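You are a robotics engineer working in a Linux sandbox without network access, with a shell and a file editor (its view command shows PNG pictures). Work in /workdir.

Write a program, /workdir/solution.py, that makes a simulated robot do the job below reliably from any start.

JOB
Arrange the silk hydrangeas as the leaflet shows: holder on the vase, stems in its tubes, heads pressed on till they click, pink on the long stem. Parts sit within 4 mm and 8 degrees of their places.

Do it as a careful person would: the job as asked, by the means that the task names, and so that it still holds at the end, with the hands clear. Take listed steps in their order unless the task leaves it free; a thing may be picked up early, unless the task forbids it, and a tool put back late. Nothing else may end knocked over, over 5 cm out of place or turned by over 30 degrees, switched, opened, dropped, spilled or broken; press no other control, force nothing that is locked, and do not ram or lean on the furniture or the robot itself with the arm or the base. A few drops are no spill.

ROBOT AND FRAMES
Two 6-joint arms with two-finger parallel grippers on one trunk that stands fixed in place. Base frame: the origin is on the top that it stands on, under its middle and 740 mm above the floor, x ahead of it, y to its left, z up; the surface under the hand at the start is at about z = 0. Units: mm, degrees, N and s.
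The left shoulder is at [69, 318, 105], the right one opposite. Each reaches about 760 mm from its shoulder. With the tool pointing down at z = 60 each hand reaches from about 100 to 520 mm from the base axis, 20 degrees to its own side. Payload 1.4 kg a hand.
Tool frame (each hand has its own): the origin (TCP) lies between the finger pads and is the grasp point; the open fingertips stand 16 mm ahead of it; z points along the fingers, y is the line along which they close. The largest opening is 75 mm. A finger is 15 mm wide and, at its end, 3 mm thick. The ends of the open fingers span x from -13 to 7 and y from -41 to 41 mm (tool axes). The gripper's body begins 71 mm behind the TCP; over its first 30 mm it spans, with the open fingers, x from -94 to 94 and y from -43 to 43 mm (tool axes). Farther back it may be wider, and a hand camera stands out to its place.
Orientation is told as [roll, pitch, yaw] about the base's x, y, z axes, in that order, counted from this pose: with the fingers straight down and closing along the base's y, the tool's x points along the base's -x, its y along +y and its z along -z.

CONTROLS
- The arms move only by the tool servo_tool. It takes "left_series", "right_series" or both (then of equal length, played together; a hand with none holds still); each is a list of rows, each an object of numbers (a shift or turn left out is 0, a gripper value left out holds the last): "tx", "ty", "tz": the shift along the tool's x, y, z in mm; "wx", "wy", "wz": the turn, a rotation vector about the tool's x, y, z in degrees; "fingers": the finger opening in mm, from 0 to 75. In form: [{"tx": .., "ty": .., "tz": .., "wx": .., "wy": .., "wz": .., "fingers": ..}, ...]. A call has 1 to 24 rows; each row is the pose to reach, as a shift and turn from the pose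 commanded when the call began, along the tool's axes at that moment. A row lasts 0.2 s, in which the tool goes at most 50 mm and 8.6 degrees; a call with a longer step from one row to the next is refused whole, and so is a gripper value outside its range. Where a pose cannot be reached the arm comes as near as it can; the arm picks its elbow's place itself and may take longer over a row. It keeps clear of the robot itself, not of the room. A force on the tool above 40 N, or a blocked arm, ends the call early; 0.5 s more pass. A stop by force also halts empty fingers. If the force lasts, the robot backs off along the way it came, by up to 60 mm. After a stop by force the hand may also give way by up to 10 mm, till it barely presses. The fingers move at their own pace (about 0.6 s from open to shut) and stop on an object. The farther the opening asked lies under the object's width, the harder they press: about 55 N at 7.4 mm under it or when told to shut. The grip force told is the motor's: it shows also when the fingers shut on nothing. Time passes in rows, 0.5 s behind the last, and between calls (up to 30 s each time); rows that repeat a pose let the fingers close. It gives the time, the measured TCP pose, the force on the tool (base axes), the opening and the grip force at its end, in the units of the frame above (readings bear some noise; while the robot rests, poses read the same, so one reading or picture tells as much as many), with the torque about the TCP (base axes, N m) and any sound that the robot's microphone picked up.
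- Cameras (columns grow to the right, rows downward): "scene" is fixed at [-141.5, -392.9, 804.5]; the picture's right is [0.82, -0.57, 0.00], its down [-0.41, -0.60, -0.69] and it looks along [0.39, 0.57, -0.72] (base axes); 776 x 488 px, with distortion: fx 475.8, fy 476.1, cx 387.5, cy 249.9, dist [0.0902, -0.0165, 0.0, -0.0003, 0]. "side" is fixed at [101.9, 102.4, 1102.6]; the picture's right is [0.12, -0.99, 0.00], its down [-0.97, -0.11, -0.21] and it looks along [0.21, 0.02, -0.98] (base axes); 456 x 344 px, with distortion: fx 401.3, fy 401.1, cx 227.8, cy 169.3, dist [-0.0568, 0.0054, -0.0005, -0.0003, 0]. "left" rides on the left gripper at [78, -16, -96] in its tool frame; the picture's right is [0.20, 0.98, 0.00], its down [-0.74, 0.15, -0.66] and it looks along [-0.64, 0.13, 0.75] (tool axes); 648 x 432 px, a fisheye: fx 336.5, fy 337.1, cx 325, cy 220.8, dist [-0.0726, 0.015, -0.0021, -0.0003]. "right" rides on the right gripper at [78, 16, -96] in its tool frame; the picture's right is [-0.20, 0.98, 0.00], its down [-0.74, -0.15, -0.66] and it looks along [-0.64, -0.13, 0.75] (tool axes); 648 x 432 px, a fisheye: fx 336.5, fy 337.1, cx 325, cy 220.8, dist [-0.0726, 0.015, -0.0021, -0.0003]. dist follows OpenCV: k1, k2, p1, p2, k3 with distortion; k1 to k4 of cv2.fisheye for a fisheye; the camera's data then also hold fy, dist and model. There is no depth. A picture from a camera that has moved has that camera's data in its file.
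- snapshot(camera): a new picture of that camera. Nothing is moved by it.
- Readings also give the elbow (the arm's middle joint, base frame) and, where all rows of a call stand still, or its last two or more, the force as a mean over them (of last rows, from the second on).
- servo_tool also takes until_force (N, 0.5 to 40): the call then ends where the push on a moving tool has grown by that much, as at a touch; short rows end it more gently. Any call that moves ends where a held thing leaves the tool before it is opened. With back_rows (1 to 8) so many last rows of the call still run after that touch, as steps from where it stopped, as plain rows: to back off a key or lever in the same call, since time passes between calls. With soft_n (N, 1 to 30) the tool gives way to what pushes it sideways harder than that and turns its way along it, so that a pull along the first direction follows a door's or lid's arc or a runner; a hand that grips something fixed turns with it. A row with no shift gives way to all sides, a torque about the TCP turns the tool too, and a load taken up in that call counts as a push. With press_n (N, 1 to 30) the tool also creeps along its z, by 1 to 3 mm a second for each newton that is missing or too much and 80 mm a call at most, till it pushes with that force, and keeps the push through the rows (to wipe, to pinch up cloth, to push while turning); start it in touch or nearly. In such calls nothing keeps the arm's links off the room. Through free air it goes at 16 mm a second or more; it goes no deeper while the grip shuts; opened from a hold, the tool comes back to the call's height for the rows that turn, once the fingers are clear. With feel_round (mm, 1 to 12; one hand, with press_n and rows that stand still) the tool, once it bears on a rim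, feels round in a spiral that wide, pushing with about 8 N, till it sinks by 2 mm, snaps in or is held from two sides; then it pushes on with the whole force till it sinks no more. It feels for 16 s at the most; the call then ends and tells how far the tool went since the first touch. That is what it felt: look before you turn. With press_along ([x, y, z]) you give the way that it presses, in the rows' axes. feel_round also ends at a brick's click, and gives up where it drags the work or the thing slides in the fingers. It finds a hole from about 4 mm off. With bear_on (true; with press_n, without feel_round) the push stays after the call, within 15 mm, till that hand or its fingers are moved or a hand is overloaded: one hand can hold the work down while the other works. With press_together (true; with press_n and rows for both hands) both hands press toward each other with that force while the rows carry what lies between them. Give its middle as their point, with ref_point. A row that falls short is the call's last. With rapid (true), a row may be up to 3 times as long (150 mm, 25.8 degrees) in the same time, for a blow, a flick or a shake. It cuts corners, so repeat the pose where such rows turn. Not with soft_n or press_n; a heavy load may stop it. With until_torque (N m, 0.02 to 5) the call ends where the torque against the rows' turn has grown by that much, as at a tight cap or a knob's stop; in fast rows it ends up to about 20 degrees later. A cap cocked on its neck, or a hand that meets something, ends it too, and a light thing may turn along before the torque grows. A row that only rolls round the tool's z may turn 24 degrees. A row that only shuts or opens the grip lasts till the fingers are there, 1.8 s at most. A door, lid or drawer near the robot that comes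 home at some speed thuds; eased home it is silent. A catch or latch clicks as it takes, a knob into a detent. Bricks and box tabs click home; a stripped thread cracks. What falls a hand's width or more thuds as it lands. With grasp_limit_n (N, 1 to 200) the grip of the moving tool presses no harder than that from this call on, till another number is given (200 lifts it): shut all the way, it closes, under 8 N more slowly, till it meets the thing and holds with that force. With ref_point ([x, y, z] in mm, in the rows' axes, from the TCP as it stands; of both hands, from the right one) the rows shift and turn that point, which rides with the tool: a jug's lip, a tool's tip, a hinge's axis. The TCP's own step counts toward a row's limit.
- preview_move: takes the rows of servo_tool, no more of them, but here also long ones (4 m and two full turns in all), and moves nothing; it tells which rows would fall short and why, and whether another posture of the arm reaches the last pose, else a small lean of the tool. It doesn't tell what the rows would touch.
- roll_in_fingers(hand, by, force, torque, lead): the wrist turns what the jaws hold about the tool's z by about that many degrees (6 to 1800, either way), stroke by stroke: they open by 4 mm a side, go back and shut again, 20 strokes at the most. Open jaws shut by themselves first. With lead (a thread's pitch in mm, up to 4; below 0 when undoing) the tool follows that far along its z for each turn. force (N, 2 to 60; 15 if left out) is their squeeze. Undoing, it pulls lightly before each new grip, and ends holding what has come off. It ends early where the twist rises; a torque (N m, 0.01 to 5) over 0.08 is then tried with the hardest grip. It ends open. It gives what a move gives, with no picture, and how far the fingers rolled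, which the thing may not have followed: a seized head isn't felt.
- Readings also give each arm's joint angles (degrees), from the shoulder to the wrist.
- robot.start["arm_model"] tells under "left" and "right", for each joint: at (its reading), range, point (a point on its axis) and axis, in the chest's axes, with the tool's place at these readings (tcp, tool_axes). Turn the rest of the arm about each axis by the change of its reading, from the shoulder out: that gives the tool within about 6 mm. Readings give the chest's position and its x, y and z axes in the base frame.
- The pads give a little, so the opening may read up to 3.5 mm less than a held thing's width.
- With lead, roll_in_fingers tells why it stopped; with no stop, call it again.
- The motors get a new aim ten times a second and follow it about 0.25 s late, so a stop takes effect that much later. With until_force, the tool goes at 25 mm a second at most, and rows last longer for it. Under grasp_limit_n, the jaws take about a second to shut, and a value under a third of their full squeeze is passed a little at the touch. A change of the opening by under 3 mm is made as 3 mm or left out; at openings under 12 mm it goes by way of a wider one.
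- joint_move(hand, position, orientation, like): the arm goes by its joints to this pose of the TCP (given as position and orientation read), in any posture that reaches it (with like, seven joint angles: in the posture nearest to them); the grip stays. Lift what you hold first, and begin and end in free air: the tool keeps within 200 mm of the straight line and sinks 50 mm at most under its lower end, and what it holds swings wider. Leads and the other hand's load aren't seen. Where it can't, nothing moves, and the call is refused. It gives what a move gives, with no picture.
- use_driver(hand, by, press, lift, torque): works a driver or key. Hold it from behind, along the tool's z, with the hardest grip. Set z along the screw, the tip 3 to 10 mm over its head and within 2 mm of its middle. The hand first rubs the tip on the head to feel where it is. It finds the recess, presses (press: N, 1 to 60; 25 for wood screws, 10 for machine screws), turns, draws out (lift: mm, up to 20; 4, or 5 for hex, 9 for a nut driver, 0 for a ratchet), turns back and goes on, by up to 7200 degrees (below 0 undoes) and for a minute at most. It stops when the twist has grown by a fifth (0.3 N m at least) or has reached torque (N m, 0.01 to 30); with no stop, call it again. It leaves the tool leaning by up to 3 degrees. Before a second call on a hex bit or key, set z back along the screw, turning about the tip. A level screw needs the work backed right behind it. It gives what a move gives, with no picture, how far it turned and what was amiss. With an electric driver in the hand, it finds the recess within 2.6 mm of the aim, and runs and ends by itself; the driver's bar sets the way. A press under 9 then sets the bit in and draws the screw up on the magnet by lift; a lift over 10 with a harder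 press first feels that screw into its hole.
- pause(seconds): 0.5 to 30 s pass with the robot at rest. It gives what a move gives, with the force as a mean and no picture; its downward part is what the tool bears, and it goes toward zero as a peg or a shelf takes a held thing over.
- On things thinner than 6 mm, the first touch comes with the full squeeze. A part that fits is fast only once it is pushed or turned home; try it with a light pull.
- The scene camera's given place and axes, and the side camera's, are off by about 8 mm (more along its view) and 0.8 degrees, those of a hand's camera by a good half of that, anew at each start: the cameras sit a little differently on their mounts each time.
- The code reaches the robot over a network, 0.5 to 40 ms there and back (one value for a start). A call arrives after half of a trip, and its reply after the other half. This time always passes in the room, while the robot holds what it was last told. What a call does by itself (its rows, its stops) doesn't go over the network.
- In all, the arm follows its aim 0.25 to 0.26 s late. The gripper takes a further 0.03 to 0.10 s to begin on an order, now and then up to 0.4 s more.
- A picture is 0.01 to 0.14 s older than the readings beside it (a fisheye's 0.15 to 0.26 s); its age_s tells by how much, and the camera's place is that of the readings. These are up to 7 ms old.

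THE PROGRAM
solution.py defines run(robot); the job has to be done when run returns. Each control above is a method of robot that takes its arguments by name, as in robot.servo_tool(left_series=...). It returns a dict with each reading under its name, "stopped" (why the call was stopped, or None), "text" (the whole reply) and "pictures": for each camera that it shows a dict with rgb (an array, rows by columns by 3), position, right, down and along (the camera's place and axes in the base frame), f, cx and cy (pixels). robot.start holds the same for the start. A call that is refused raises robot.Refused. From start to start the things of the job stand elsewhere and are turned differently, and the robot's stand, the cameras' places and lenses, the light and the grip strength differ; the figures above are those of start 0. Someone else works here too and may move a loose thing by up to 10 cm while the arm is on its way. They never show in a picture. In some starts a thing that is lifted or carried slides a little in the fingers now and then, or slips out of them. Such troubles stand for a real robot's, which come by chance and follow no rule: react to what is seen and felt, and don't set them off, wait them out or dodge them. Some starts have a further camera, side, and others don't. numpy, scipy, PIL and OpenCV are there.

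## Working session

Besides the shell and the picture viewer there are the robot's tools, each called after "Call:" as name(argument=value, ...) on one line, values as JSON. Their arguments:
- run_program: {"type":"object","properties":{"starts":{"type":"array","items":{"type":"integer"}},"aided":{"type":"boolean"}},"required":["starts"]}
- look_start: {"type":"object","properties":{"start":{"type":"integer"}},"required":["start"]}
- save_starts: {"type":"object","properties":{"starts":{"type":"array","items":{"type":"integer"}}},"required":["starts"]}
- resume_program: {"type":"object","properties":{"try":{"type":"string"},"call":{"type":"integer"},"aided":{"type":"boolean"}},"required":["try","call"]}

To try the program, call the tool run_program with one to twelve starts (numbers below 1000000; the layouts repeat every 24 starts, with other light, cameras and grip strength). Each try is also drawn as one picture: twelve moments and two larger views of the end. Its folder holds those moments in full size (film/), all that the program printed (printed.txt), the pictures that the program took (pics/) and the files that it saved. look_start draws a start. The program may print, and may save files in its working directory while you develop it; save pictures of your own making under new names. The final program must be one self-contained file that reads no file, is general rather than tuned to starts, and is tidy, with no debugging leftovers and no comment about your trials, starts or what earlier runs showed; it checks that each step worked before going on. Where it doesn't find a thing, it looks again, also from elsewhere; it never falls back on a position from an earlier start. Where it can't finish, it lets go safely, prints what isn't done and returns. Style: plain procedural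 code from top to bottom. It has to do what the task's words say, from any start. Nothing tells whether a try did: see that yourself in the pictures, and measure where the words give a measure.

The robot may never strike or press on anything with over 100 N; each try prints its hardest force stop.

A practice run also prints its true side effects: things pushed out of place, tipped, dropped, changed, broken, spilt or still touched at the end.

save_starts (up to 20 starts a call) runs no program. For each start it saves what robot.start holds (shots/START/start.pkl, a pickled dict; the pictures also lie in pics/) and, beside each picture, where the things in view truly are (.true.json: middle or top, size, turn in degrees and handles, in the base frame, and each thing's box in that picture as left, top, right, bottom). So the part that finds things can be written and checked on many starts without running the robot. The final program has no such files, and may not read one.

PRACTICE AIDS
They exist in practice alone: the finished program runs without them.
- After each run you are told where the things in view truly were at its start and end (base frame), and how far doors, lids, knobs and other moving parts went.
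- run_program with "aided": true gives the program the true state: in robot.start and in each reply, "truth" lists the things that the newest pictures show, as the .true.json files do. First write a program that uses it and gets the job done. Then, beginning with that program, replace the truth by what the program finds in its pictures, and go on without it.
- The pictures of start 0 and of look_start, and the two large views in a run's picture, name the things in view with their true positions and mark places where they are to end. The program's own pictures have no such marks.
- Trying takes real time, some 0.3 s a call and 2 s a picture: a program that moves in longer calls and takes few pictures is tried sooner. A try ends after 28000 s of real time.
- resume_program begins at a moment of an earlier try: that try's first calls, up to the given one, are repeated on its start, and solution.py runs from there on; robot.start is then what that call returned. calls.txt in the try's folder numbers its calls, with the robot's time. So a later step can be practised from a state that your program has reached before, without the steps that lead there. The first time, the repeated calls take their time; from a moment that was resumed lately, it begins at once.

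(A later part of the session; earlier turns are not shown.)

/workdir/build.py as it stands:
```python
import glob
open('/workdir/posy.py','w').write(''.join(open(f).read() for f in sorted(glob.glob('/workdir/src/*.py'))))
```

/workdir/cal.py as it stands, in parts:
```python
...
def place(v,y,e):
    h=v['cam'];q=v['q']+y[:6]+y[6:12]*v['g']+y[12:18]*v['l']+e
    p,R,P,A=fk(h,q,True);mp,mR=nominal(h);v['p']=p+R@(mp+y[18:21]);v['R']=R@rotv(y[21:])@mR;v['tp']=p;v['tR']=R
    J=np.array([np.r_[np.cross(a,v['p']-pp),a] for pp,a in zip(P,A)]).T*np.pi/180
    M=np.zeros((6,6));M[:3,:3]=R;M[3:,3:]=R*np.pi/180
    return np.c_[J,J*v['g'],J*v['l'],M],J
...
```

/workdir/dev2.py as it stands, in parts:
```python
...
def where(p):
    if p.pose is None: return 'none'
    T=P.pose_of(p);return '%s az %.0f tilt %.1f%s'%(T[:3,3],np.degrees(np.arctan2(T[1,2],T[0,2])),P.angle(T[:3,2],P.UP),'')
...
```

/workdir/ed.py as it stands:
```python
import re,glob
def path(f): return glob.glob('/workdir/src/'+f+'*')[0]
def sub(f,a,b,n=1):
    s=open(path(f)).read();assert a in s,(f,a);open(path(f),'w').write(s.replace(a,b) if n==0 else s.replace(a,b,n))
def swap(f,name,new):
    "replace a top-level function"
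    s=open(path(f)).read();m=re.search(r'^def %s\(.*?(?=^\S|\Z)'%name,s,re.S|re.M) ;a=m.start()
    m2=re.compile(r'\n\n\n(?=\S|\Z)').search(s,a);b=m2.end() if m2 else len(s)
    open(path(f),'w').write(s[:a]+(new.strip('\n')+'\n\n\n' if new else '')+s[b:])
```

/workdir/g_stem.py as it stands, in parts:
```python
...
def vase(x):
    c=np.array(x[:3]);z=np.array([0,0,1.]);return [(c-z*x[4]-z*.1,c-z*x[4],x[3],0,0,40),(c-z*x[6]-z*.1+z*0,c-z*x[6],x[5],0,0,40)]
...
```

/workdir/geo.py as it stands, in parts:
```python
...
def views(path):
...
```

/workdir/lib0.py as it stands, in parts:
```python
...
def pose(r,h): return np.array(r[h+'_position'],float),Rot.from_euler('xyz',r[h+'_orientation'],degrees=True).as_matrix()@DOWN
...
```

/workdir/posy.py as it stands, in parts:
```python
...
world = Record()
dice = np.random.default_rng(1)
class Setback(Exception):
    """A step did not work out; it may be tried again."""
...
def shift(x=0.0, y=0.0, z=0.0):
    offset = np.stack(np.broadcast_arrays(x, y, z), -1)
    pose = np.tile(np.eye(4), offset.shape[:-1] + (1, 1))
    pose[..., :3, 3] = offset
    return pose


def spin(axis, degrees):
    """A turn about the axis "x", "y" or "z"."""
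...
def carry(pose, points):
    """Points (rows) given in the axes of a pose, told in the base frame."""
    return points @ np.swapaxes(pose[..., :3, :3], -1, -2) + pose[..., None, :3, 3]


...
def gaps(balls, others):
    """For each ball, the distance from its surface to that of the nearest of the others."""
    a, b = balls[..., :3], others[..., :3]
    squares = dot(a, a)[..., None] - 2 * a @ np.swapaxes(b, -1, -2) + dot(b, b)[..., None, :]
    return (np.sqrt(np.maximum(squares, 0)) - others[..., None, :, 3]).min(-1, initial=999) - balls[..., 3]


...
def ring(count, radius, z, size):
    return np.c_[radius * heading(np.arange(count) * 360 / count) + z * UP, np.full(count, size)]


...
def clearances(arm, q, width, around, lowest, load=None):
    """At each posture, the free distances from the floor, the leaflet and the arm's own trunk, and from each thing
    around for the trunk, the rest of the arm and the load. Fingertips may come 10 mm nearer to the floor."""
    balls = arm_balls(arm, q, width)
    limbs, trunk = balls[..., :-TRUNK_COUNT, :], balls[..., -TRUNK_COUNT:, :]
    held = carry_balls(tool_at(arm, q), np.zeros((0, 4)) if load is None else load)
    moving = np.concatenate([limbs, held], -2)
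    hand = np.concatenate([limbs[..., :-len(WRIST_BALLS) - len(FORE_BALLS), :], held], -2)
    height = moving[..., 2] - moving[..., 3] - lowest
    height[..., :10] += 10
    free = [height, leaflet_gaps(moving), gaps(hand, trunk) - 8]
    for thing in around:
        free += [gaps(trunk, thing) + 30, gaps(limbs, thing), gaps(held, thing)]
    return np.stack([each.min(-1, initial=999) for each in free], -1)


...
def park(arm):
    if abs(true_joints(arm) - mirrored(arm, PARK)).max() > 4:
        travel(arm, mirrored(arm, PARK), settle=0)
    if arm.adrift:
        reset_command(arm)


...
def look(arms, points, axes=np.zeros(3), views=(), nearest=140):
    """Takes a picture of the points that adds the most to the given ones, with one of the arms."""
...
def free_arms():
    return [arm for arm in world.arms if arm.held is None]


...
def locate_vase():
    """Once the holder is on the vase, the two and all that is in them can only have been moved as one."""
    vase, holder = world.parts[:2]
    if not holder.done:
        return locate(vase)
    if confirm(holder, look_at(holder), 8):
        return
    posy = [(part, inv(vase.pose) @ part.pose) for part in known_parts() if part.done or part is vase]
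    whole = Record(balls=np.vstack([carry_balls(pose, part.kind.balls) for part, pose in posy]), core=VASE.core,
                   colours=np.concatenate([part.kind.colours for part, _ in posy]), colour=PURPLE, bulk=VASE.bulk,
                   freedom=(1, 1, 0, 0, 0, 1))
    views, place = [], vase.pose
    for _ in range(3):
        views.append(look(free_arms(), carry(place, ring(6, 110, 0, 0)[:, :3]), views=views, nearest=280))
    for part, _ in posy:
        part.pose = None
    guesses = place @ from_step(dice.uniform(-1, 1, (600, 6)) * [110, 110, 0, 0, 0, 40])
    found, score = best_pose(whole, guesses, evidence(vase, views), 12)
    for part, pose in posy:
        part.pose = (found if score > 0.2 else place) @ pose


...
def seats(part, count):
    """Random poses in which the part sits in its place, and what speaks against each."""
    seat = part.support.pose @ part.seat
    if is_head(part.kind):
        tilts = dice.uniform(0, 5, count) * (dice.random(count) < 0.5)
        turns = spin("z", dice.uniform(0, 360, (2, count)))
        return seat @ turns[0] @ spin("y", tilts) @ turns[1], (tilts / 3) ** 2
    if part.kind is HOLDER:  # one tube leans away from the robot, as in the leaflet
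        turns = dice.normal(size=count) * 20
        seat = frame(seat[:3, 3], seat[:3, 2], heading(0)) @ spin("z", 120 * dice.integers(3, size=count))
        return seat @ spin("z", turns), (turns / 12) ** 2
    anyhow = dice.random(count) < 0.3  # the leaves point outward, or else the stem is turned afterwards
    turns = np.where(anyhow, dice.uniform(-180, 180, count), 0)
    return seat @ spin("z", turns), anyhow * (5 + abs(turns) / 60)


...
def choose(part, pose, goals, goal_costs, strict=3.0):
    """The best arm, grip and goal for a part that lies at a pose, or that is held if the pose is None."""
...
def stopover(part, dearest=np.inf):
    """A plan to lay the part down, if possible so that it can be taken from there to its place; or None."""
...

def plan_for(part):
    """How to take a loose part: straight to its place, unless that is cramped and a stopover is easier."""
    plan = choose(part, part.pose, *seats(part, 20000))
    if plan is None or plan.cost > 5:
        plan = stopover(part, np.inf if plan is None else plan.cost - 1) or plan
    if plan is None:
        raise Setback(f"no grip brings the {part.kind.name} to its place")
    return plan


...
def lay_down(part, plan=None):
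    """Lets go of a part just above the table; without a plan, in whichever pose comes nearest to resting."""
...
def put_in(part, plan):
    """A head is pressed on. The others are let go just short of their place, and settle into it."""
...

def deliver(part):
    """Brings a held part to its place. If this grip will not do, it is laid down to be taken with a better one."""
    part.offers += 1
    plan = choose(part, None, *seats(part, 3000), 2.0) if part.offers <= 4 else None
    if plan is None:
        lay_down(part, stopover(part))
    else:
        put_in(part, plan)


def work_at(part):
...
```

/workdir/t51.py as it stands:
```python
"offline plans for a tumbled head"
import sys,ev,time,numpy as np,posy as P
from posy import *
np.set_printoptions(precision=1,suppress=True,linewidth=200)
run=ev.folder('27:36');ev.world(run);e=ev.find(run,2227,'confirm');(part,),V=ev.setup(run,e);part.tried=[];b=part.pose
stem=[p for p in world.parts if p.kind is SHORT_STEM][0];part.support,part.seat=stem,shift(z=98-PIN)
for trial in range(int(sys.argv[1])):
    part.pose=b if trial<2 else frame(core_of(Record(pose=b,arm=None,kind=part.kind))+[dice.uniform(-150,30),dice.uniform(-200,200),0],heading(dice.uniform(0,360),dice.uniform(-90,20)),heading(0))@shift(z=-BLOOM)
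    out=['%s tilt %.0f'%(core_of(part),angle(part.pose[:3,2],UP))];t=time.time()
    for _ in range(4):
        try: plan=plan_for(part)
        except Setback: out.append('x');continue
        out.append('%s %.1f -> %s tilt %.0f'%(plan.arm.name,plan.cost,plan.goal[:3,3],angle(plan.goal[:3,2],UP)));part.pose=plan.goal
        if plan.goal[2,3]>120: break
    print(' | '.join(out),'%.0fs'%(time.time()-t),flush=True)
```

```bash
cd /workdir && cat src/46_find.py src/45_parts.py
```

```text
# ---------------------------------------------------------------- finding a part by its colour

MAP = np.stack(np.meshgrid(np.arange(0, 740, 2.0), np.arange(-760, 800, 2.0), [0.0]), -1)[:, :, 0]


def smooth(view):
    return cv2.GaussianBlur(view.rgb.astype(np.float32), (0, 0), 0.7)


def hues(view):
    """Each pixel's tint (green below 0, purple above), warmth and redness, and its brightness, all as logarithms."""
    red, green, blue = np.moveaxis(np.log(smooth(view) + 6), -1, 0)
    red, blue = red - green, blue - green
    tint = 0.84 * red + 0.54 * blue
    tint -= np.median(tint[view.clear & (abs(tint) < 0.12)])
    return tint, 0.54 * red - 0.84 * blue - view.arm.cast, red, green


def colour_depths(view):
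    """For each colour, how many pixels deep each pixel lies in a patch of it; below 0 outside."""
    if not hasattr(view, "depths"):
        tint, warmth, red, light = hues(view)
        grain = cv2.GaussianBlur(abs(light - cv2.GaussianBlur(light, (0, 0), 2.5)), (0, 0), 3)
        masks = [(tint < -0.11) & (red < 0.14 - 0.6 * tint), (tint < -0.085) & (red > 0.08), tint > 0.14,
                 (abs(tint) < 0.11) & (warmth < 0.27) & (light > 3.9) & (grain > 0.018),
                 (abs(tint) < 0.12) & (warmth > 0.19), tint < -0.085]
        depths = []
        for mask, largest_hole in zip(masks, (100, 1000, 2000, 1500, 250, 100)):
            holes = ndimage.label(~mask)[0]
            mask = (mask | (np.bincount(holes.ravel()) < largest_hole)[holes]).astype(np.uint8)
            inside, outside = (cv2.distanceTransform(m, cv2.DIST_L2, 5) for m in (mask, 1 - mask))
            depths.append(np.clip(inside - outside + 0.5 - mask, -200, 200).astype(np.float16))
        view.depths = np.stack(depths, -1)
    return view.depths


def broadened(balls):
    """A leaf is thin, but it hides as much as larger balls would."""
    return np.where(balls[:, 3:] == LEAF, balls + [0, 0, 0, 4.5], balls)


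def in_the_way(part, view):
    """Balls for the other arm and the other parts at the time of a picture."""
    state = view.states[other(view.arm).name]
    return broadened(np.vstack([arm_balls(other(view.arm), state.joints, state.width), MAST_BALLS]
                               + [balls_of(p, view) for p in known_parts() if p is not part]))


def evidence(part, views):
    """For each picture: the camera as seen from what carries the part, and the colours' depths.

    They are NaN where something else may hide the part or account for the colour.
    """
    found = []
    for view in views:
        taken, balls = (~view.clear).astype(np.uint8), in_the_way(part, view)
        ways = balls[:, :3] - view.camera[:3, 3]
        balls, ways = balls[angle(ways, view.camera[:3, 2]) < 70], ways[angle(ways, view.camera[:3, 2]) < 70]
        for pixel, size in zip(project(view, balls[:, :3]), view.focal[0] * balls[:, 3] / norm(ways, axis=1)):
            cv2.circle(taken, pixel.round().astype(int).tolist(), int(size + 1), 1, -1)
        depths = colour_depths(view).copy()
        depths[taken > 0] = np.nan
        found.append(Record(camera=inv(carrier_of(part, view)) @ view.camera, lens=view.lens,
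                            focal=view.focal, centre=view.centre, depths=depths, loose=part.arm is None))
    return found


def agreement(kind, balls, colours, pictures, slack):
    """How well sets of balls lie within their colours: near 1 if all do, below 0 if many do not."""
    total, seen, middles = 0, 0, balls[..., :3].mean(-2, keepdims=True)
    for picture in pictures:
        scale = norm(balls[..., :3] - picture.camera[:3, 3], axis=-1) / picture.focal[0]
        depths = pick(picture.depths, project(picture, balls[..., :3]))
        depth = depths[..., np.arange(len(colours)), colours] * scale
        miss = np.maximum(balls[..., 3] - depth, depth - kind.bulk).clip(0) / (slack + scale)
        covered = (depths[..., kind.colour] > 0) & (depth < 0)
        covered |= picture.loose and behind_leaflet(middles, picture.camera[:3, 3])
        weight = (np.isfinite(depth) & ~covered) / (0.4 + scale) ** 2
        total, seen = total + np.nan_to_num(2 / (1 + miss ** 2) - 1) * weight, seen + weight
    scores = total / (seen + 0.5)
    return np.minimum(scores, 4 * scores).mean(-1)


def best_pose(kind, poses, pictures, reach):
    """Breeds poses for a kind, in steps that shrink from reach. Returns the best and its score."""
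    core = shift(*kind.core[:3])
    for size in np.geomspace(reach, 0.3, 16):
        scores = agreement(kind, carry_balls(poses, kind.balls), kind.colours, pictures, 0.7 + size)
        order = np.argsort(-scores)[:16]
        best, score = poses[order[0]], scores[order[0]]
        steps = dice.standard_t(3, (12, len(order), 6)) * (dice.random((12, len(order), 6)) < 0.5)
        steps *= size * np.linspace(0, 1, 12)[:, None, None] * kind.freedom
        poses = (poses[order] @ core @ from_step(steps) @ inv(core)).reshape(-1, 4, 4)
    return best, score


def on_table(points, inset=0):
    inside = pick(world.table, (points[..., :2] - MAP[0, 0, :2]) / 2) > inset
    return inside & (leaflet_gaps(np.insert(points, 3, inset, -1)) > 8)


def search(part, views, place=None):
    """Looks for a loose part near a place, or else all over the table. Sets its pose and returns the score."""
    kind, points = part.kind, []
    pictures, core = evidence(part, views), shift(*kind.core[:3])
    for picture in pictures:
        pixels = np.argwhere(picture.depths[..., kind.colour] > 0.4 * kind.core[3])[:, ::-1]
        ways = rays(picture, dice.permutation(pixels)[:3000]) @ picture.camera[:3, :3].T
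        ways = ways[ways[:, 2] < -0.1]
        drops = dice.uniform(0, 80, len(ways)) - picture.camera[2, 3]
        points.append(picture.camera[:3, 3] + ways * (drops / ways[:, 2])[:, None])
    points = np.insert(np.vstack(points), 3, kind.core[3], 1)
    taken = np.array([(*core_of(p), 15 - kind.core[3]) for p in known_parts() if p is not part]).reshape(-1, 4)
    points = points[on_table(points[:, :3], kind.core[3]) & (gaps(points, taken) > 0)]
    if place is not None:
        points = points[norm(points[:, :2] - place[:2], axis=1) < 170]
    shown = np.array([np.isfinite(pick(p.depths, project(p, points[:, :3]))[:, 0])
                      & ~behind_leaflet(points[:, :3], p.camera[:3, 3]) for p in pictures])
    trust = np.minimum(shown.sum(0) / min(len(views), 5), 1)
    votes = agreement(kind, points[:, None], kind.colours[:1], pictures, 3.0) * trust
    order, best = np.argsort(-votes)[:np.sum(votes > 0.15)], -9
    for _ in range(7):
        if len(order) == 0 or best > 0.7:
            break
        first, near = order[0], norm(points[order] - points[order[0]], axis=1) < 60
        nearest = sorted((p for p, shows in zip(pictures, shown[:, first]) if shows),
                         key=lambda p: norm(p.camera[:3, 3] - points[first, :3]))[:8]
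        centres, order = dice.choice(points[order[near][:100], :3], 900), order[~near]
        anchors = inv(core @ shift(z=(kind.colour == GREEN) * dice.uniform(-40, 70, 900)))  # anywhere along a stem
        resting = lifted(spin("z", dice.uniform(0, 360, 900)) @ spin("y", kind.lean), centres) @ anchors
        if kind is VASE:
            resting[:, 2, 3] = VASE_HEIGHT
        found = [best_pose(kind, resting, nearest, 10)]
        if kind is not VASE and found[0][1] < 0.7:
            anyhow = frame(centres, dice.normal(size=(900, 3)), dice.normal(size=(900, 3))) @ anchors
            pose, score = best_pose(kind, anyhow, nearest, 12)
            turned = best_pose(kind, (pose @ core @ spin("x", 180) @ inv(core))[None], nearest, 5)
            found += [(pose, score - 0.03), (turned[0], turned[1] - 0.03)]
        for pose, score in found:
            centre = carry_balls(pose, kind.core[None])
            if score * trust[first] > best and gaps(centre, taken) > 0 and on_table(centre[:, :3], kind.core[3]):
                part.pose, best = pose, score * trust[first]
    if best > 0:
        straighten(part)
    return best


def level(vase, views):
    """Raises both arms' feet so that the table, on which the vase stands, lies at z = 0."""
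    for arm in world.arms:
        arm.home = lifted(arm.home, (VASE_HEIGHT - vase.pose[2, 3]) * UP)
    for view in views:
        develop(view)
    vase.pose[2, 3] = VASE_HEIGHT


def find_leaflet(spots, views):
    """The leaflet is the sloping plane ahead that holds the most landmarks. Its pale face is 420 mm wide."""
    spots = spots[(spots[:, 0] > 400) & (spots[:, 0] < 760) & (spots[:, 2] > 15) & (spots[:, 2] < 290)]
    trios = dice.choice(spots, (3000, 3))
    normals = unit(np.cross(trios[:, 1] - trios[:, 0], trios[:, 2] - trios[:, 0]))
    normals *= np.sign(normals[:, 2:])
    inliers = abs(normals @ spots.T - dot(normals, trios[:, 0])[:, None]) < 3
    best = np.argmax(inliers.sum(1) * (angle(normals, heading(180, 34)) < 22))
    spots = spots[inliers[best]]
    normal = np.linalg.eigh(np.cov(spots.T))[1][:, 0]
    normal *= np.sign(normal[2])
    face = frame(spots.mean(0), normal, np.cross(UP, normal))
    face = face @ shift(np.percentile(carry(inv(face), spots)[:, 0], [1, 99]).mean())
    strip, steps = (face @ shift(np.arange(-263, 264)[:, None], np.arange(-100, 60, 8)))[..., :3, 3], 0
    for view in views:
        pixels = project(view, strip)
        blue = np.where(pick(view.clear, pixels), pick(view.rgb[..., 2], pixels), np.nan)
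        steps += np.nansum(np.clip(blue[6:] - blue[:-6], -40, 40), 1)
    world.leaflet = Record(pose=face @ shift(np.argmax(steps[:-420] - steps[420:]) - 50), half_width=213, top=272)


def map_table(views):
    """Balances each camera on the room's greys, and notes how far each cell lies inside the edge of the warm wood."""
    votes = 0
    for arm in world.arms:
        own = [view for view in views if view.arm is arm]
        grey, wood = np.percentile(np.hstack([hues(view)[1][view.clear] for view in own]), [10, 90])
        for view in own:
            woody = np.clip((hues(view)[1] - grey) / (wood - grey) - 0.6, -0.3, 0.3) * view.clear
            votes += pick(woody, project(view, MAP)) * unit(view.camera[:3, 3] - MAP)[..., 2] ** 2
        arm.cast = max(grey - 0.09, 0)
    corners = cv2.convexHull(cv2.findNonZero(np.uint8(ndimage.binary_opening(votes > 0, iterations=20))))
    table = cv2.fillConvexPoly(np.zeros(votes.shape, np.uint8), corners, 1)
    world.table = 2 * ndimage.distance_transform_edt(table * (MAP[..., 0] > 90))


def find_sockets(views):
    """The stems' empty sockets are wood on wood, but the holes in their tops show as dark dots."""
    lines = [np.ones((1, 15)), np.ones((15, 1)), np.eye(11), np.eye(11)[::-1]]
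    tops, darkness, seen = np.array([MAP + z * UP for z in (30, 34, 38)]), 0, 0
    for view in views:
        light = np.log(smooth(view)[..., 0] + 6)
        dots = np.min([cv2.morphologyEx(light, cv2.MORPH_BLACKHAT, line.astype(np.uint8)) for line in lines], 0)
        dots *= cv2.blur(np.float32(colour_depths(view)[..., WOOD] > 0), (15, 15)) > 0.6
        pixels, ways = project(view, tops), view.camera[:3, 3] - MAP
        good = pick(view.clear, pixels) & (norm(ways, axis=-1) < 480) & (unit(ways)[..., 2] > 0.45)
        darkness, seen = darkness + good * pick(cv2.dilate(dots.clip(0, 0.6), np.ones((5, 5))), pixels), seen + good
    votes = ndimage.gaussian_filter(darkness / (seen + 1.5), (0, 1, 1)).max(0) * on_table(MAP)
    for _ in range(3):
        x, y, _ = place = MAP.reshape(-1, 3)[votes.argmax()]
        world.sockets = np.vstack([world.sockets, (x, y, 14, 11), (x, y, 25, 11)])
        votes[norm(MAP - place, axis=-1) < 40] = 0


# ---------------------------------------------------------------- measuring parts by their outlines

def outline(kind, eye):
    """Points on a kind's visible edges, and the edges' directions, all in its own axes."""
    points, along = [], []
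    for piece in kind.rods:
        x, y, height = carry(inv(piece.pose), eye[None])[0]
        z, end, turn = piece.marks.T
        grazing = np.arccos(min(piece.radius / np.hypot(x, y), 1))
        shown = (end == 0) | (np.cos(turn) > np.cos(grazing)) | (end * (height - z) > 0)
        if piece.hollow:
            shown = end * (height - z) > 0.15 * np.hypot(x, y)
        outward = heading(np.degrees(np.arctan2(y, x) + np.where(end == 0, turn * grazing, turn)))
        radius = piece.radius + piece.flare * (z[:, None] - piece.low)
        points.append(carry(piece.pose, radius * outward + z[:, None] * UP)[shown])
        along.append(np.where(end[:, None] == 0, UP, np.cross(UP, outward))[shown] @ piece.pose[:3, :3].T)
    for z, radius in kind.domes:
        facing = frame(z * UP, eye - z * UP, radius * UP)
        points.append(carry(facing, abs(radius) * heading([-45, -15, 15, 45])))
        along.append(heading([45, 75, 105, 135]) @ facing[:3, :3].T)
    return np.vstack(points), np.vstack(along)


def hidden(points, eye, rods, balls):
    """Whether a rod (with its pose) or a ball stands between each point and the eye."""
    ways, length = unit(eye - points), norm(eye - points, axis=1)
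    offsets, size = balls[:, None, :3] - points, balls[:, 3:]
    ahead = dot(offsets, ways)
    covered = ((ahead > size) & (ahead < length - size) & (dot(offsets, offsets) - ahead ** 2 < size ** 2)).any(0)
    for piece, pose in rods:
        start, way = carry(inv(pose), points), ways @ pose[:3, :3] + 1e-9
        a, b = dot(way[:, :2], way[:, :2]), dot(start[:, :2], way[:, :2])
        root = np.sqrt(np.maximum(b ** 2 - a * (dot(start[:, :2], start[:, :2]) - (piece.radius - 0.3) ** 2), 0))
        ends = (np.array([[piece.low + 0.3], [piece.high - 0.3]]) - start[:, 2]) / way[:, 2]
        covered |= np.minimum((root - b) / a, ends.max(0)) > np.maximum((-root - b) / a, ends.min(0)).clip(0)
    return covered


def find_edges(part, view, offset, span):
    """For the part's visible outline: how far off, up to span pixels, the picture's edges lie, and the slopes
    of that distance by the part's pose and by the picture's offset. NaN where there is no edge."""
    pose, eye = pose_of(part, view), view.camera[:3, 3]
    points, along = outline(part.kind, carry(inv(pose), eye[None])[0])
    pixels = project(view, carry(pose, points))
    rods = [(piece, pose_of(p, view) @ piece.pose) for p in known_parts() for piece in p.kind.rods
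            if not piece.hollow and (p.kind is not VASE or p is not part)]
    balls = np.vstack([in_the_way(part, view), carry_balls(pose, part.kind.balls)])
    shown = pick(view.clear, pixels) & ~hidden(carry(pose, points), eye, rods, balls - [0, 0, 0, 1])
    points, along, pixels = points[shown], along[shown], pixels[shown]
    if not shown.any():
        return np.zeros(0), np.zeros((0, 8))
    slopes = (project(view, carry(pose, points + 0.01 * np.eye(3)[:, None])) - pixels) / 0.01
    tangent = unit(np.einsum("inj,ni->nj", slopes, along))
    normal = tangent[:, ::-1] * [1, -1]
    steps = np.arange(-span - 1, span + 1.01, 0.25)
    line = (pixels + offset)[:, None] + steps[:, None] * normal[:, None]
    lines = np.vstack([line + k * tangent[:, None] for k in (-1, 0, 1)]).astype(np.float32)
    profile = cv2.remap(smooth(view), lines, None, cv2.INTER_LINEAR).reshape(3, len(line), -1, 3).mean(0)
    contrast = norm(profile[:, 6:] - profile[:, :-6], axis=2)
    before, middle, after = contrast[:, :-2], contrast[:, 1:-1], contrast[:, 2:]
    where = steps[4:-4] + 0.125 * (after - before) / np.maximum(2 * middle - before - after, 1e-6)
    appeal = np.sqrt(middle) * np.exp(-0.5 * (steps[4:-4] / span) ** 2)
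    appeal *= (middle >= np.maximum(before, after)) & (middle > 5)
    misses = np.where(appeal.any(1), where[np.arange(len(where)), appeal.argmax(1)], np.nan)
    gradient = np.einsum("inj,nj->ni", slopes, normal)
    return misses, np.c_[gradient, np.radians(np.cross(points - part.kind.core[:3], gradient)), normal]


def measure(parts, views, spread=2.0):
    """Fits the parts' poses to the edges in the pictures; each may move by about the spread, and each
    picture may be off a little for all of them alike. Notes on each part what share of its outline fits."""
    count = 6 * len(parts)
    spreads = [np.repeat([spread, 1e-3 if upright(part) else 1.5 * spread], 3) for part in parts]
    stiffness = np.concatenate(spreads + [np.full(2 * len(views), 0.8)]) ** -2.0
    moved = np.zeros(len(stiffness))
    for span in (8, 5, 3.5, 2.5, 2, 1.5):
        misses, rows, owners = [], [], []
        for i, part in enumerate(parts):
            for k, view in enumerate(views):
                slots = np.r_[6 * i:6 * i + 6, count + 2 * k, count + 2 * k + 1]
                miss, slopes = find_edges(part, view, moved[slots[6:]], span)
                misses, owners = misses + [miss], owners + [i] * len(miss)
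                rows.append(slopes @ np.eye(len(moved))[slots])
        misses, rows, step = np.nan_to_num(np.concatenate(misses), nan=99), np.vstack(rows), 0 * moved
        for _ in range(6):
            weights = (1 + ((misses - rows @ step) / (0.5 * span)) ** 2) ** -2 / (0.35 * span) ** 2
            normal = (rows.T * weights) @ rows + np.diag(stiffness)
            step = np.linalg.solve(normal, rows.T @ (weights * misses) - stiffness * moved)
        moved += step
        for i, part in enumerate(parts):
            core = shift(*part.kind.core[:3])
            part.pose = part.pose @ core @ from_step(step[6 * i:6 * i + 6]) @ inv(core)
    fitting = abs(misses - rows @ step) < 0.8
    for i, part in enumerate(parts):
        part.fit = fitting[np.equal(owners, i)].sum() / (owners.count(i) + 5)


def on_colour(part, pictures):
    """For each picture and ball of a part, how many pixels deep it lies in its colour; NaN if it is hidden."""
    balls, colours = carry_balls(part.pose, part.kind.balls), part.kind.colours
    return np.array([pick(p.depths, project(p, balls[:, :3]))[np.arange(len(balls)), colours] for p in pictures])


def coverage(part, pictures):
    """The share of a part's visible balls that lie on their colour."""
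    depths = on_colour(part, pictures)
    return (np.sum(depths > -2) + 1) / (np.isfinite(depths).sum() + 2)


def aim_socket(kind, pose, pictures):
    """A head's pose, turned about its bloom for the socket to lie on its colour."""
    poses = frame((pose @ shift(z=BLOOM))[:3, 3], dice.normal(size=(1500, 3)), heading(0)) @ shift(z=-BLOOM)
    return poses[agreement(kind, carry_balls(poses, kind.balls[-3:]), kind.colours[-3:], pictures, 3.0).argmax()]


def leaf_turn(pose, expected, pictures):
    """How far a stem has to be turned for the edges of its leaves to lie on the edges of the green."""
    turns = np.arange(-20, 20.1, 0.5)
    edges = carry(pose @ spin("z", turns), LEAF_EDGE)
    belief = -2 * np.log(1 + ((turns + turn_of(inv(expected) @ pose)) / 8) ** 2)
    for picture in pictures:
        scale = norm(edges - picture.camera[:3, 3], axis=-1) / picture.focal[0]
        misses = pick(picture.depths[..., GREEN], project(picture, edges)) * scale
        hits = np.ma.masked_invalid(1 / (1 + (misses / (1 + scale)) ** 2) / (0.4 + scale) ** 2)
        belief += (hits - hits.mean(0)).filled(0).sum(1) / 1.5
    return np.average(turns, weights=np.exp(belief - belief.max()))


def guesses_for(part, pictures, reach):
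    """Poses to fit a part's outline from: where it is thought to be, and where its colours lie.

    These tell little about where a head's socket points, or which way round a stem lies on the table.
    """
    kind = part.kind
    guesses = [part.pose, best_pose(kind, part.pose[None], pictures, reach)[0]]
    if reach > 4 and is_head(kind):
        guesses.append(aim_socket(kind, guesses[1], pictures))
    if reach > 4 and is_stem(kind) and part.arm is None and core_of(part)[2] < 80:
        flipped = guesses[1] @ shift(z=np.arange(80, 110, 7)) @ spin("x", 180)
        guesses.append(best_pose(kind, flipped, pictures, reach)[0])
    return guesses


def confirm(part, views, reach=5.0):
    """Whether the pictures show the part about where it is thought to be; if so, it is measured.

    A head's outline is that of its socket, which one picture alone need not show.
    """
    kind, before, pictures, options = part.kind, part.pose, evidence(part, views), []
    for part.pose in guesses_for(part, pictures, reach):
        straighten(part)
        measure([part], views)
        pose = part.pose @ spin("z", leaf_turn(part.pose, before, pictures) if is_stem(kind) else 0)
        if is_head(kind):  # it is round, so it keeps the turn that it was given
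            pose = pose @ spin("z", -turn_of(inv(before) @ pose))
            part.fit *= np.any(on_colour(part, pictures)[:, -3:] > 0)
        score = agreement(kind, carry_balls(pose, kind.balls), kind.colours, pictures, 2.0)
        options.append((part.fit + 0.3 * score - 0.03 * len(options), part.fit, pose))
    part.merit, part.fit, part.pose = max(options, key=lambda option: option[0])
    found = coverage(part, pictures) > (0.45 if part.fit > 0.6 else 0.6)
    found &= (part.fit > 0.25 or len(views) == 1) if is_head(kind) else part.fit > 0.42
    part.pose, part.views = part.pose if found else before, views
    return found


def showing(point, views, count=10):
    """The nearest pictures that have a point in view."""
    views = [view for view in views if pick(view.clear, project(view, point))]
    return sorted(views, key=lambda view: norm(view.camera[:3, 3] - point))[:count]


# ---------------------------------------------------------------- the parts

# Each kind has balls that fill it and rods whose edges can be seen. Its z runs up through it, from the
# vase's rim, the underside of the holder's disc, a stem's foot or the mouth of a head's socket.
# A stem's x points between its leaves, and a tube's x outward.
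TUBES = spin("z", np.array([0, 120, 240])) @ shift(22, 0, 42.5) @ spin("y", 17)
VASE_HEIGHT, PLUG, TUBE_DEPTH, LEAF, PIN, BLOOM = 80.0, 9.5, 30.0, 2.0, 10.5, 44.0
GREEN, GOLD, PURPLE, WHITE, WOOD, OLIVE = range(6)


def ring(count, radius, z, size):
    return np.c_[radius * heading(np.arange(count) * 360 / count) + z * UP, np.full(count, size)]


def rod(low, high, radius, sides=0, low_rim=0, high_rim=0, pose=np.eye(4), hollow=False, flare=0.0):
    """A cylinder or slender cone along z, and how many points of each side and of each rim are looked for."""
    marks = [(low + (high - low) * (k + 0.5) / sides, 0, side) for k in range(sides) for side in (-1, 1)]
    for z, end, count in ((low, -1, low_rim), (high, 1, high_rim)):
        marks += [(z, end, 2 * np.pi * (k + 0.5) / count) for k in range(count)]
    return Record(pose=pose, low=low, high=high, radius=radius, hollow=hollow, flare=flare, marks=np.array(marks))


def new_kind(name, colour, balls, rods, core, sights, tail=(), **more):
    """A search starts from its core, and a picture of it should show its sights. Its last balls may have other colours.

    It is nowhere thicker than bulk and goes depth far into its place. It is mostly found leaning by lean,
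    and can rest on the table at the leans in rests.
    The fingers open to opening for it, shut on thickness and press with squeeze newtons.
    In its place it may be off by its limits: sideways, lengthways, in tilt and in turn.
    """
    colours = np.array([colour] * (len(balls) - len(tail)) + list(tail))
    usual = dict(domes=(), freedom=(1, 1, 1, 2, 2, 3), length=0, bloom=0, lean=0)
    return Record(name=name, colour=colour, colours=colours, balls=balls, rods=rods, core=np.array(core, float),
                  sights=np.array(sights, float), **(usual | more))


def on_leaves(spots):
    """Points on both leaves of a stem, given along a leaf's rib and across it, away from the other leaf."""
    return np.array([out * heading(rib) + np.sign(rib) * across * heading(rib + 90) + (42.2 + 0.18 * out) * UP
                     for rib in (-35, 30) for out, across in spots])


LEAF_EDGE = on_leaves([(16.5, 11.3), (21, 13.3), (26.5, 13.8), (32.5, 12.6), (36, 10.6), (39.5, 8.4), (43.5, 6.2),
                       (47.5, 3), (50, 0), (47.5, -3), (43.5, -6.2), (39.5, -8.4), (36, -10.6), (32.5, -12.6)])


def stem_kind(name, length):
    leaves = on_leaves([(12, 0), (20, -9), (20, 9), (29, -11), (29, 0), (29, 11), (38, -6), (38, 6), (47, 0)])
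    leaves, neck = np.insert(leaves, 3, LEAF, 1), length - PIN
    shaft = np.linspace((0, 0, 3, 3), (0, 0, neck - 2, 3), int(neck / 7))
    balls = np.vstack([shaft, (0, 0, length - 2.1, 2.1), leaves])
    rods = [rod(2, neck - 6, 3, int(length / 5)), rod(neck - 1.5, neck, 4.7, 1, 0, 10),
            rod(neck + 1, length - 2, 2.1, 3)]
    return new_kind(name, GREEN, balls, rods, (0, 0, 44, 3), [(0, 0, 5), (25, 0, 47), (0, 0, 70), (0, 0, length)],
                    domes=[(3, -3), (length - 2.1, 2.1)], length=length, bulk=24, depth=TUBE_DEPTH,
                    lean=50, rests=[50, 50, np.degrees(np.arctan2(length - 50, -44))],
                    opening=22, thickness=6, squeeze=40, limits=[3.5, 3.5, 7, 4.5])


def socket_at(height):
    return rod(height, height + 13, 6, 7, 14, flare=0.08)


def head_kind(name, colour):
    petals = np.c_[26 * heading(137.5 * np.arange(24), np.degrees(np.arcsin(np.linspace(-0.8, 0.97, 24)))), [3] * 24]
    balls = np.vstack([(0, 0, BLOOM, 27), petals + [0, 0, BLOOM, 0], [(0, 0, z, 5.5) for z in (4, 8, 12)]])
    return new_kind(name, colour, balls, [socket_at(0)], (0, 0, BLOOM, 22), [(0, 0, 4), (0, 0, 75)], [OLIVE] * 3,
                    bloom=BLOOM, bulk=33, depth=PIN, rests=[64, 90, 115], opening=75, thickness=55, squeeze=30)


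def flower_kind(stem, head):
    """A head that has clicked on is one with its stem."""
    neck = stem.length - PIN
    balls = np.vstack([head.balls + [0, 0, neck, 0], stem.balls])
    return new_kind(head.name.replace("head", "flower"), head.colour, balls, [stem.rods[0], socket_at(neck)],
                    head.core + [0, 0, neck, 0], stem.sights, [*head.colours[-3:], *stem.colours],
                    length=stem.length, bloom=neck + BLOOM, bulk=head.bulk, depth=stem.depth, lean=75, rests=[75],
                    opening=head.opening, thickness=head.thickness, squeeze=head.squeeze, limits=[3.5, 3.5, 7, 5.5])


VASE = new_kind(
    "vase", PURPLE, np.vstack([ring(8, 22, -7, 5), ring(10, 30, -24, 12), ring(14, 38, -41, 13), (0, 0, -40, 30)]),
    [rod(-4, 0, 30.8, 0, 0, 40), rod(-1, 0, 24, 0, 0, 40, hollow=True)],
    (0, 0, -36, 30), ring(4, 50, -20, 0)[:, :3], freedom=(1, 1, 0.05, 0, 0, 0), bulk=60)
HOLDER = new_kind(
    "holder", GOLD, np.vstack([ring(9, 23.5, 5, 5.5), ring(6, 13, 0.3, 9.5),
                               *carry_balls(TUBES, np.array([(0, 0, z, 6.9) for z in (-5, -14, -23)]))]),
    [rod(0, 9.6, 29, 1, 36, 36), rod(-PLUG, 0, 22, 2, 30)] + [rod(-36, 0, 6.9, 8, 0, 14, tube) for tube in TUBES],
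    (0, 0, 8, 12), [*TUBES[:, :3, 3], (0, 0, 10)], bulk=33, depth=PLUG, rests=[0, 100],
    opening=30, thickness=13.8, squeeze=40, limits=[3, 3, 4, 0])
LONG_STEM, SHORT_STEM = stem_kind("long stem", 135), stem_kind("short stem", 98)
PINK_HEAD, WHITE_HEAD = head_kind("pink head", PURPLE), head_kind("white head", WHITE)


def is_head(kind):
    return kind is PINK_HEAD or kind is WHITE_HEAD


def is_stem(kind):
    return kind.length > 0


def known_parts():
    return [part for part in world.parts if part.pose is not None]


def core_of(part):
    return carry(pose_of(part), part.kind.core[None, :3])[0]


def pose_of(part, view=None):
    """Where a part is, or was at the time of a picture. A held part's own pose counts from the tool."""
    return carrier_of(part, view) @ part.pose


def carrier_of(part, view):
    if part.arm is None:
        return np.eye(4)
    return tool_of(part.arm) if view is None else view.states[part.arm.name].tool


def upright(part):
    """Whether a part can only be standing straight: the vase, or a head that is as high as on its peg."""
    return part.kind is VASE or (is_head(part.kind) and part.arm is None and 48 < core_of(part)[2] < 72)


def straighten(part):
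    if upright(part):
        part.pose = shift(*core_of(part) - part.kind.core[:3])


def balls_of(part, view=None):
    return carry_balls(pose_of(part, view), part.kind.balls)
```

```bash
cd /workdir && cat > tmp/e100.py <<'EOF'
from ed import *
swap('90', 'deliver', '''def deliver(part):
    """Brings a held part to its place. If this grip is a poor one, it is laid down to be taken with a better one."""
    part.offers += 1
    plan = choose(part, None, *seats(part, 3000), 2.0) if part.offers <= 4 else None
    easier = detour(part, plan)
    if plan and not easier:
        put_in(part, plan)
    else:
        lay_down(part, easier)
''')
swap('70', 'plan_for', '''def detour(part, plan):
    """A stopover, if the plan to go straight to the place is missing or cramped and there is an easier way."""
    if plan is None:
        return stopover(part)
    return stopover(part, plan.cost - 1) if plan.cost > 5 else None


def plan_for(part):
    """How to take a loose part."""
    plan = choose(part, part.pose, *seats(part, 20000))
    plan = detour(part, plan) or plan
    if plan is None:
        raise Setback(f"no grip brings the {part.kind.name} to its place")
    return plan
''')
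sub('70', '''    turns = np.where(anyhow, dice.uniform(-180, 180, count), 0)
''', '''    widest = 85 if any(stem.done for stem in world.parts[5:]) else 180  # leaves must not catch on each other
    turns = np.where(anyhow, dice.uniform(-widest, widest, count), 0)
''')
sub('65', '''    views, place = [], vase.pose
    for _ in range(3):
        views.append(look(free_arms(), carry(place, ring(6, 110, 0, 0)[:, :3]), views=views, nearest=280))
''', '''    views, place = [], vase.pose
    for _ in range(3):
        for arm in world.arms:
            park(arm)
        views.append(look(free_arms(), carry(place, ring(6, 60, 0, 0)[:, :3]), views=views, nearest=230))
''')
sub('50', 'gaps(hand, trunk) - 8]', 'gaps(hand, trunk) - 17]')
EOF
PYTHONPATH=/workdir python tmp/e100.py && python build.py && awk 'length>120' posy.py; cat t13.py; cat t59.py; nproc; free -g
```

```text
"offline planning on the truth-like layouts of the surveys"
import os;os.environ['OMP_NUM_THREADS']='1';os.environ['OPENBLAS_NUM_THREADS']='1'
import dev,tools,sys,pickle,time
from posy import *
def layout(s):
    R=type('R',(),{})();R.start=tools.start(s);set_up(R);T=tools.truth(s);P={}
    world.table=np.full(MAP.shape[:2],200.);world.table[(abs(MAP[...,1]-60)>560)]=0
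    for t in T:
        c=np.array(t['centre']);n=t['name']
        if n=='leaflet': world.leaflet=Record(pose=frame(c-[15,0,0],heading(t['yaw']-90,31),heading(t['yaw'])),half_width=213,top=272)
        if 'board' in n and t['size'][2]>30:
            world.sockets=np.array([(*(c+spin('z',t['yaw']+90)[:3,:3]@[x,y,0])[:2],z,11) for x,y in ((-50,-48),(-50,72),(70,-12)) for z in (14,25)])
        k={'posy vase':VASE,'stem holder':HOLDER,'long flower stem':LONG_STEM,'short flower stem':SHORT_STEM,'hydrangea head':WHITE_HEAD}.get(n)
        if k is None: continue
        if 'flower' in n:
            up=-1 if 65<t['tilt']<100 else 1
            pose=shift(*c)@spin('z',t['yaw'])@spin('y',t['tilt'])@spin('z',90-90*up)@shift(-19.5,0,-k.length/2)
        else: pose=shift(*c)@spin('z',t['yaw'])@spin('y',t['tilt'])@shift(z={'v':40,'h':-17.5,'w':-35.5}[k.name[0]])
        b=carry_balls(pose,k.balls);low=(b[:,2]-b[:,3]).min()
        if 'flower' in n and not -1<low<9: pose[2,3]-=low
        p=Record(kind=k,pose=pose,arm=None,support=None,tried=[]);world.parts.append(p);P.setdefault(k.name,[]).append(p)
    return P
for s in map(int,sys.argv[1:]):
    P=layout(s);out=[];t0=time.time()
    if len(world.parts)<8: print(s,'missing');continue
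    def do(p,sup,seat):
        p.support,p.seat=sup,seat;tag='';plan=None
        for _ in range(3):
            try: plan=plan_for(p)
            except Setback: tag+='x';continue
            if norm(plan.goal[:3,3]-(sup.pose@seat)[:3,3])<5: break
            p.pose=plan.goal;tag+='*%s%.1f>'%(plan.arm.name[0],plan.cost);plan=None
        if plan is None: out.append('FAIL');p.pose=sup.pose@seat;return
        if 'stem' in p.kind.name and plan is not None and abs(to_step(inv(sup.pose@seat)@plan.goal)[5])>6:
            tag+='T%.0f'%to_step(inv(sup.pose@seat)@plan.goal)[5];p.pose=plan.goal;plan=choose(p,p.pose,*seats(p,20000));tag+='>%.0f'%to_step(inv(sup.pose@seat)@plan.goal)[5]
        out.append('%s%s %.1f/%3d'%(tag,plan.arm.name[0],plan.cost,np.degrees(np.arctan2(plan.grip[0,2],-plan.grip[2,2]))));p.pose=plan.goal
        if 'stem' in p.kind.name: p.pose=sup.pose@seat@shift(z=15)@spin('y',4)@shift(z=-15)
        if 'head' in p.kind.name:
            q=joints_for(plan.arm,stations(plan.grip,plan.goal,32.5));lead=lead_for(q[0],plan.grip[:3,3],-plan.goal[:3,2]);out[-1]+=' f%.0f,%.0f t%.0f'%(leeway(plan.arm,q).min(),leeway(plan.arm,q[0]+18*lead),angle(plan.goal[:3,2],sup.pose[:3,2]))
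    H=P['holder'][0];do(H,P['vase'][0],np.eye(4))
    order=np.argsort(-(H.pose@TUBES)[:,0,3]);st=P['long stem']+P['short stem']
    for p,k in zip(st,order): do(p,H,TUBES[k]@shift(z=-TUBE_DEPTH))
    for h,p in zip(P['white head'],st): do(h,p,shift(z=p.kind.length-PIN))
    print(s,P['vase'][0].pose[:2,3],' | '.join(out),'%.0fs'%(time.time()-t0),flush=True)
import sys,ev,time,numpy as np,posy as P
from posy import *
np.set_printoptions(precision=1,suppress=True,linewidth=200)
run=ev.folder('29:36');ev.world(run);e=ev.find(run,669,'confirm');parts,V=ev.setup(run,e);L=ev.log(run);take_readings(L[667][2])
for a in world.arms: a.claim=np.zeros((0,4));a.held=None;print(a.name,a.q,a.width)
world.arms[1].held=world.parts[5]
arm=world.arms[0];pts=carry(world.parts[0].pose,ring(6,110,0,0)[:,:3])
for n in (280,336,392): print(n,[len(viewpoints(arm,pts,np.zeros(3),[],n)) for _ in range(4)])
r=world.arms[1];r.q=mirrored(r,PARK)
for n in (280,336,392): print('parked',n,[len(viewpoints(arm,pts,np.zeros(3),[],n)) for _ in range(4)])
for n in (200,240): print('parked',n,[len(viewpoints(arm,pts,np.zeros(3),[],n)) for _ in range(4)])
for rad,n in ((80,250),(70,250),(60,250),(50,250),(60,220)):
    pts=carry(world.parts[0].pose,ring(6,rad,0,0)[:,:3]);print(rad,n,[len(viewpoints(arm,pts,np.zeros(3),[],n)) for _ in range(4)],[len(viewpoints(r,pts,np.zeros(3),[],n)) for _ in range(2)])
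2
               total        used        free      shared  buff/cache   available
Mem:               3           0           3           0           0           3
Swap:              0           0           0
```

```bash
cd /workdir && cat > tmp/e101.py <<'EOF'
from ed import *
sub('65', '''    for _ in range(3):
        for arm in world.arms:
            park(arm)
        views.append(''', '''    for arm in world.arms:
        park(arm)
    for _ in range(3):
        views.append(''')
EOF
PYTHONPATH=/workdir python tmp/e101.py && python build.py && awk 'length>120' posy.py; (python t13.py 0 1 2 3 4 5 6 7 8 9 10 11 > tmp/a.txt &  python t13.py 12 13 14 15 16 17 18 19 20 21 22 23 > tmp/b.txt; wait); cat tmp/a.txt tmp/b.txt
```

```text
Traceback (most recent call last):
  File "/workdir/t13.py", line 42, in <module>
    for p,k in zip(st,order): do(p,H,TUBES[k]@shift(z=-TUBE_DEPTH))
                              ~~^^^^^^^^^^^^^^^^^^^^^^^^^^^^^^^^^^^
  File "/workdir/t13.py", line 29, in do
    try: plan=plan_for(p)
              ~~~~~~~~^^^
  File "/workdir/posy.py", line 1581, in plan_for
    plan = choose(part, part.pose, *seats(part, 20000))
                                    ~~~~~^^^^^^^^^^^^^
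  File "/workdir/posy.py", line 1461, in seats
    widest = 85 if any(stem.done for stem in world.parts[5:]) else 180  # leaves must not catch on each other
                   ~~~^^^^^^^^^^^^^^^^^^^^^^^^^^^^^^^^^^^^^^^
  File "/workdir/posy.py", line 1461, in <genexpr>
    widest = 85 if any(stem.done for stem in world.parts[5:]) else 180  # leaves must not catch on each other
                       ^^^^^^^^^
AttributeError: 'types.SimpleNamespace' object has no attribute 'done'
Traceback (most recent call last):
  File "/workdir/t13.py", line 42, in <module>
    for p,k in zip(st,order): do(p,H,TUBES[k]@shift(z=-TUBE_DEPTH))
                              ~~^^^^^^^^^^^^^^^^^^^^^^^^^^^^^^^^^^^
  File "/workdir/t13.py", line 29, in do
    try: plan=plan_for(p)
              ~~~~~~~~^^^
  File "/workdir/posy.py", line 1581, in plan_for
    plan = choose(part, part.pose, *seats(part, 20000))
                                    ~~~~~^^^^^^^^^^^^^
  File "/workdir/posy.py", line 1461, in seats
    widest = 85 if any(stem.done for stem in world.parts[5:]) else 180  # leaves must not catch on each other
                   ~~~^^^^^^^^^^^^^^^^^^^^^^^^^^^^^^^^^^^^^^^
  File "/workdir/posy.py", line 1461, in <genexpr>
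    widest = 85 if any(stem.done for stem in world.parts[5:]) else 180  # leaves must not catch on each other
                       ^^^^^^^^^
AttributeError: 'types.SimpleNamespace' object has no attribute 'done'
```

```bash
cd /workdir && python - <<'EOF'
s=open('t13.py').read()
s=s.replace("support=None,tried=[]);world.parts","support=None,tried=[],done=False);world.parts")
s=s.replace("    return P\n","    world.parts.sort(key=lambda p:['vase','holder','white head','long stem','short stem'].index(p.kind.name))\n    return P\n")
s=s.replace("p.pose=sup.pose@seat@shift(z=15)@spin('y',4)@shift(z=-15)","p.pose=sup.pose@seat@shift(z=15)@spin('y',4)@shift(z=-15);p.done=True")
open('t13.py','w').write(s)
EOF
grep -n "Record(kind" t55.py t53.py t51.py t57.py | cut -c1-220; (python t13.py 0 1 2 3 4 5 6 7 8 9 10 11 > tmp/a.txt &  python t13.py 12 13 14 15 16 17 18 19 20 21 22 23 > tmp/b.txt; wait); cat tmp/a.txt tmp/b.txt
```

```text
0 [410. 173.] l 1.3/-37 | l 1.9/-45 | r 2.0/-61 | l 3.3/ 41 | l 2.8/-58 f16,13 t0 | l 1.7/-34 f31,38 t0 | l 1.9/-46 f36,34 t0 20s
1 [403. -61.] l 1.4/-49 | l 1.7/-78 | *r1.8>l 4.0/ 52 | r 1.9/-55 | r 3.1/-58 f15,13 t2 | r 1.6/-38 f36,45 t0 | r 1.9/-46 f29,30 t0 29s
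2 [331. 190.] l 1.3/-41 | l 1.7/-61 | *l3.0>l 5.0/ -2 | l 2.2/-55 | l 2.8/-58 f15,12 t0 | l 1.8/-32 f21,28 t0 | r 1.7/-27 f37,38 t0 39s
3 [303. 194.] l 1.4/-45 | l 4.2/ 52 | *l3.7>l 3.3/-57 | *l1.9>l 2.7/-63 | l 2.8/-57 f12,10 t0 | l 2.0/-29 f14,21 t0 | r 1.7/-28 f42,42 t0 17s
4 [346. -70.] r 1.5/-22 | l 2.6/-63 | *r6.1>l 4.9/ 51 | r 2.0/-57 | r 2.7/-53 f15,9 t0 | r 1.6/-23 f26,33 t0 | r 2.0/-44 f23,24 t0 71s
5 [372. -55.] l 1.2/-47 | l 1.6/-93 | *l7.6>r 1.7/-71 | l 2.0/-57 | l 3.1/-62 f21,31 t0 | r 1.9/-47 f30,29 t0 | r 1.7/-25 f30,37 t0 46s
6 [313. 177.] l 1.3/-39 | l 1.7/-78 | l 2.8/ 59 | *l2.1>*l2.1>l 2.6/-57 | l 2.7/-53 f10,7 t0 | r 1.7/-27 f41,42 t0 | l 1.9/-30 f17,26 t0 47s
7 [352. 211.] l 1.3/-45 | l 2.1/-92 | *l1.8>l 2.3/-57 | l 2.6/-57 | l 2.8/-58 f15,13 t0 | l 3.4/-57 f13,20 t1 | r 1.7/-30 f40,42 t0 18s
8 [395. 185.] l 1.4/-27 | l 1.7/-86 | T-63>-0r 1.7/-70 | T18>-0l 1.9/-63 | l 2.8/-58 f13,10 t0 | l 1.8/-46 f32,35 t0 | l 2.6/-58 f22,37 t0 32s
9 [370. 207.] l 1.4/-30 | T142>64l 8.2/-79 | *l2.0>l 3.2/-56 | *l1.9>l 1.9/-56 | l 2.8/-57 f16,13 t0 | l 1.8/-35 f28,32 t0 | l 1.9/-40 f24,28 t0 39s
10 [383. 196.] l 1.3/-45 | l 1.8/-91 | l 2.0/-70 | *l2.4>l 2.3/-55 | l 2.8/-57 f12,8 t0 | l 1.8/-45 f26,33 t0 | l 2.1/-52 f20,31 t0 16s
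11 [390. 172.] l 1.3/-42 | *l3.0>l 1.9/-58 | *l2.3>l 2.8/-57 | FAIL | l 2.9/-58 f25,19 t0 | l 1.7/-36 f34,39 t0 | l 1.9/-39 f25,27 t0 33s
12 [351. 186.] l 1.4/-29 | l 3.8/ 56 | *l3.7>r 2.1/-59 | l 3.5/ 25 | l 2.8/-61 f21,20 t0 | l 1.7/-31 f23,30 t0 | r 1.7/-26 f39,39 t0 58s
13 [376. -93.] r 1.4/-31 | l 1.8/-71 | r 1.7/-80 | xT-54>-0r 1.9/-57 | r 2.8/-55 f11,7 t1 | r 1.9/-47 f32,32 t0 | r 1.7/-22 f23,32 t0 75s
14 [349. 178.] l 1.3/-46 | *l2.4>l 3.3/ 58 | *l3.1>r 3.6/-98 | l 2.1/-60 | l 2.8/-56 f11,8 t0 | l 1.7/-31 f25,30 t0 | r 1.7/-26 f38,39 t0 40s
15 [376. -86.] l 1.4/-51 | l 2.0/-85 | *r1.8>l 3.9/-72 | *l2.0>l 4.8/-60 | r 2.6/-56 f14,12 t0 | r 1.7/-26 f29,35 t0 | r 1.9/-41 f22,24 t0 25s
16 [331. 212.] l 1.3/-34 | l 1.7/-82 | *l1.8>l 3.6/-59 | *l2.4>l 3.9/-58 | l 2.9/-60 f19,18 t0 | l 1.9/-29 f16,22 t0 | r 1.7/-27 f37,37 t0 35s
17 [367. 179.] l 1.3/-37 | l 1.9/-52 | l 2.8/-57 | *r5.5>l 2.1/-56 | l 2.8/-59 f18,14 t0 | l 1.7/-29 f23,30 t0 | l 1.9/-44 f29,30 t0 59s
18 [327. -50.] r 1.6/-22 | l 1.9/-90 | l 5.0/ 66 | l 5.1/-73 | r 2.8/-56 f17,11 t0 | r 1.7/-27 f29,36 t0 | r 2.0/-48 f23,27 t0 51s
19 [340. -54.] l 1.3/-44 | l 1.7/-79 | l 2.5/-56 | T-60>0l 1.8/-57 | r 2.6/-56 f21,16 t0 | r 1.6/-30 f33,37 t0 | r 1.9/-45 f26,25 t0 27s
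20 [371. 172.] l 1.3/-42 | l 1.8/-77 | l 3.0/-71 | T-82>0l 2.1/-61 | l 2.7/-56 f13,9 t0 | r 1.6/-31 f45,43 t0 | l 1.7/-32 f28,35 t0 40s
21 [365. -76.] l 1.3/-31 | l 1.6/-80 | l 3.6/-55 | r 3.3/-81 | r 2.8/-57 f18,10 t0 | r 1.7/-29 f34,39 t0 | r 1.9/-43 f24,22 t0 33s
22 [380. 207.] l 1.4/-35 | l 2.5/-91 | l 3.4/ 30 | *l1.9>l 2.1/-58 | l 2.8/-56 f13,10 t0 | l 1.7/-34 f28,33 t0 | r 1.7/-35 f33,37 t0 16s
23 [ 374. -122.] r 1.4/-31 | l 1.7/-79 | l 2.1/-58 | r 2.0/-61 | r 2.8/-54 f11,6 t0 | r 1.7/-30 f31,36 t0 | r 1.9/-46 f30,32 t0 25s
```

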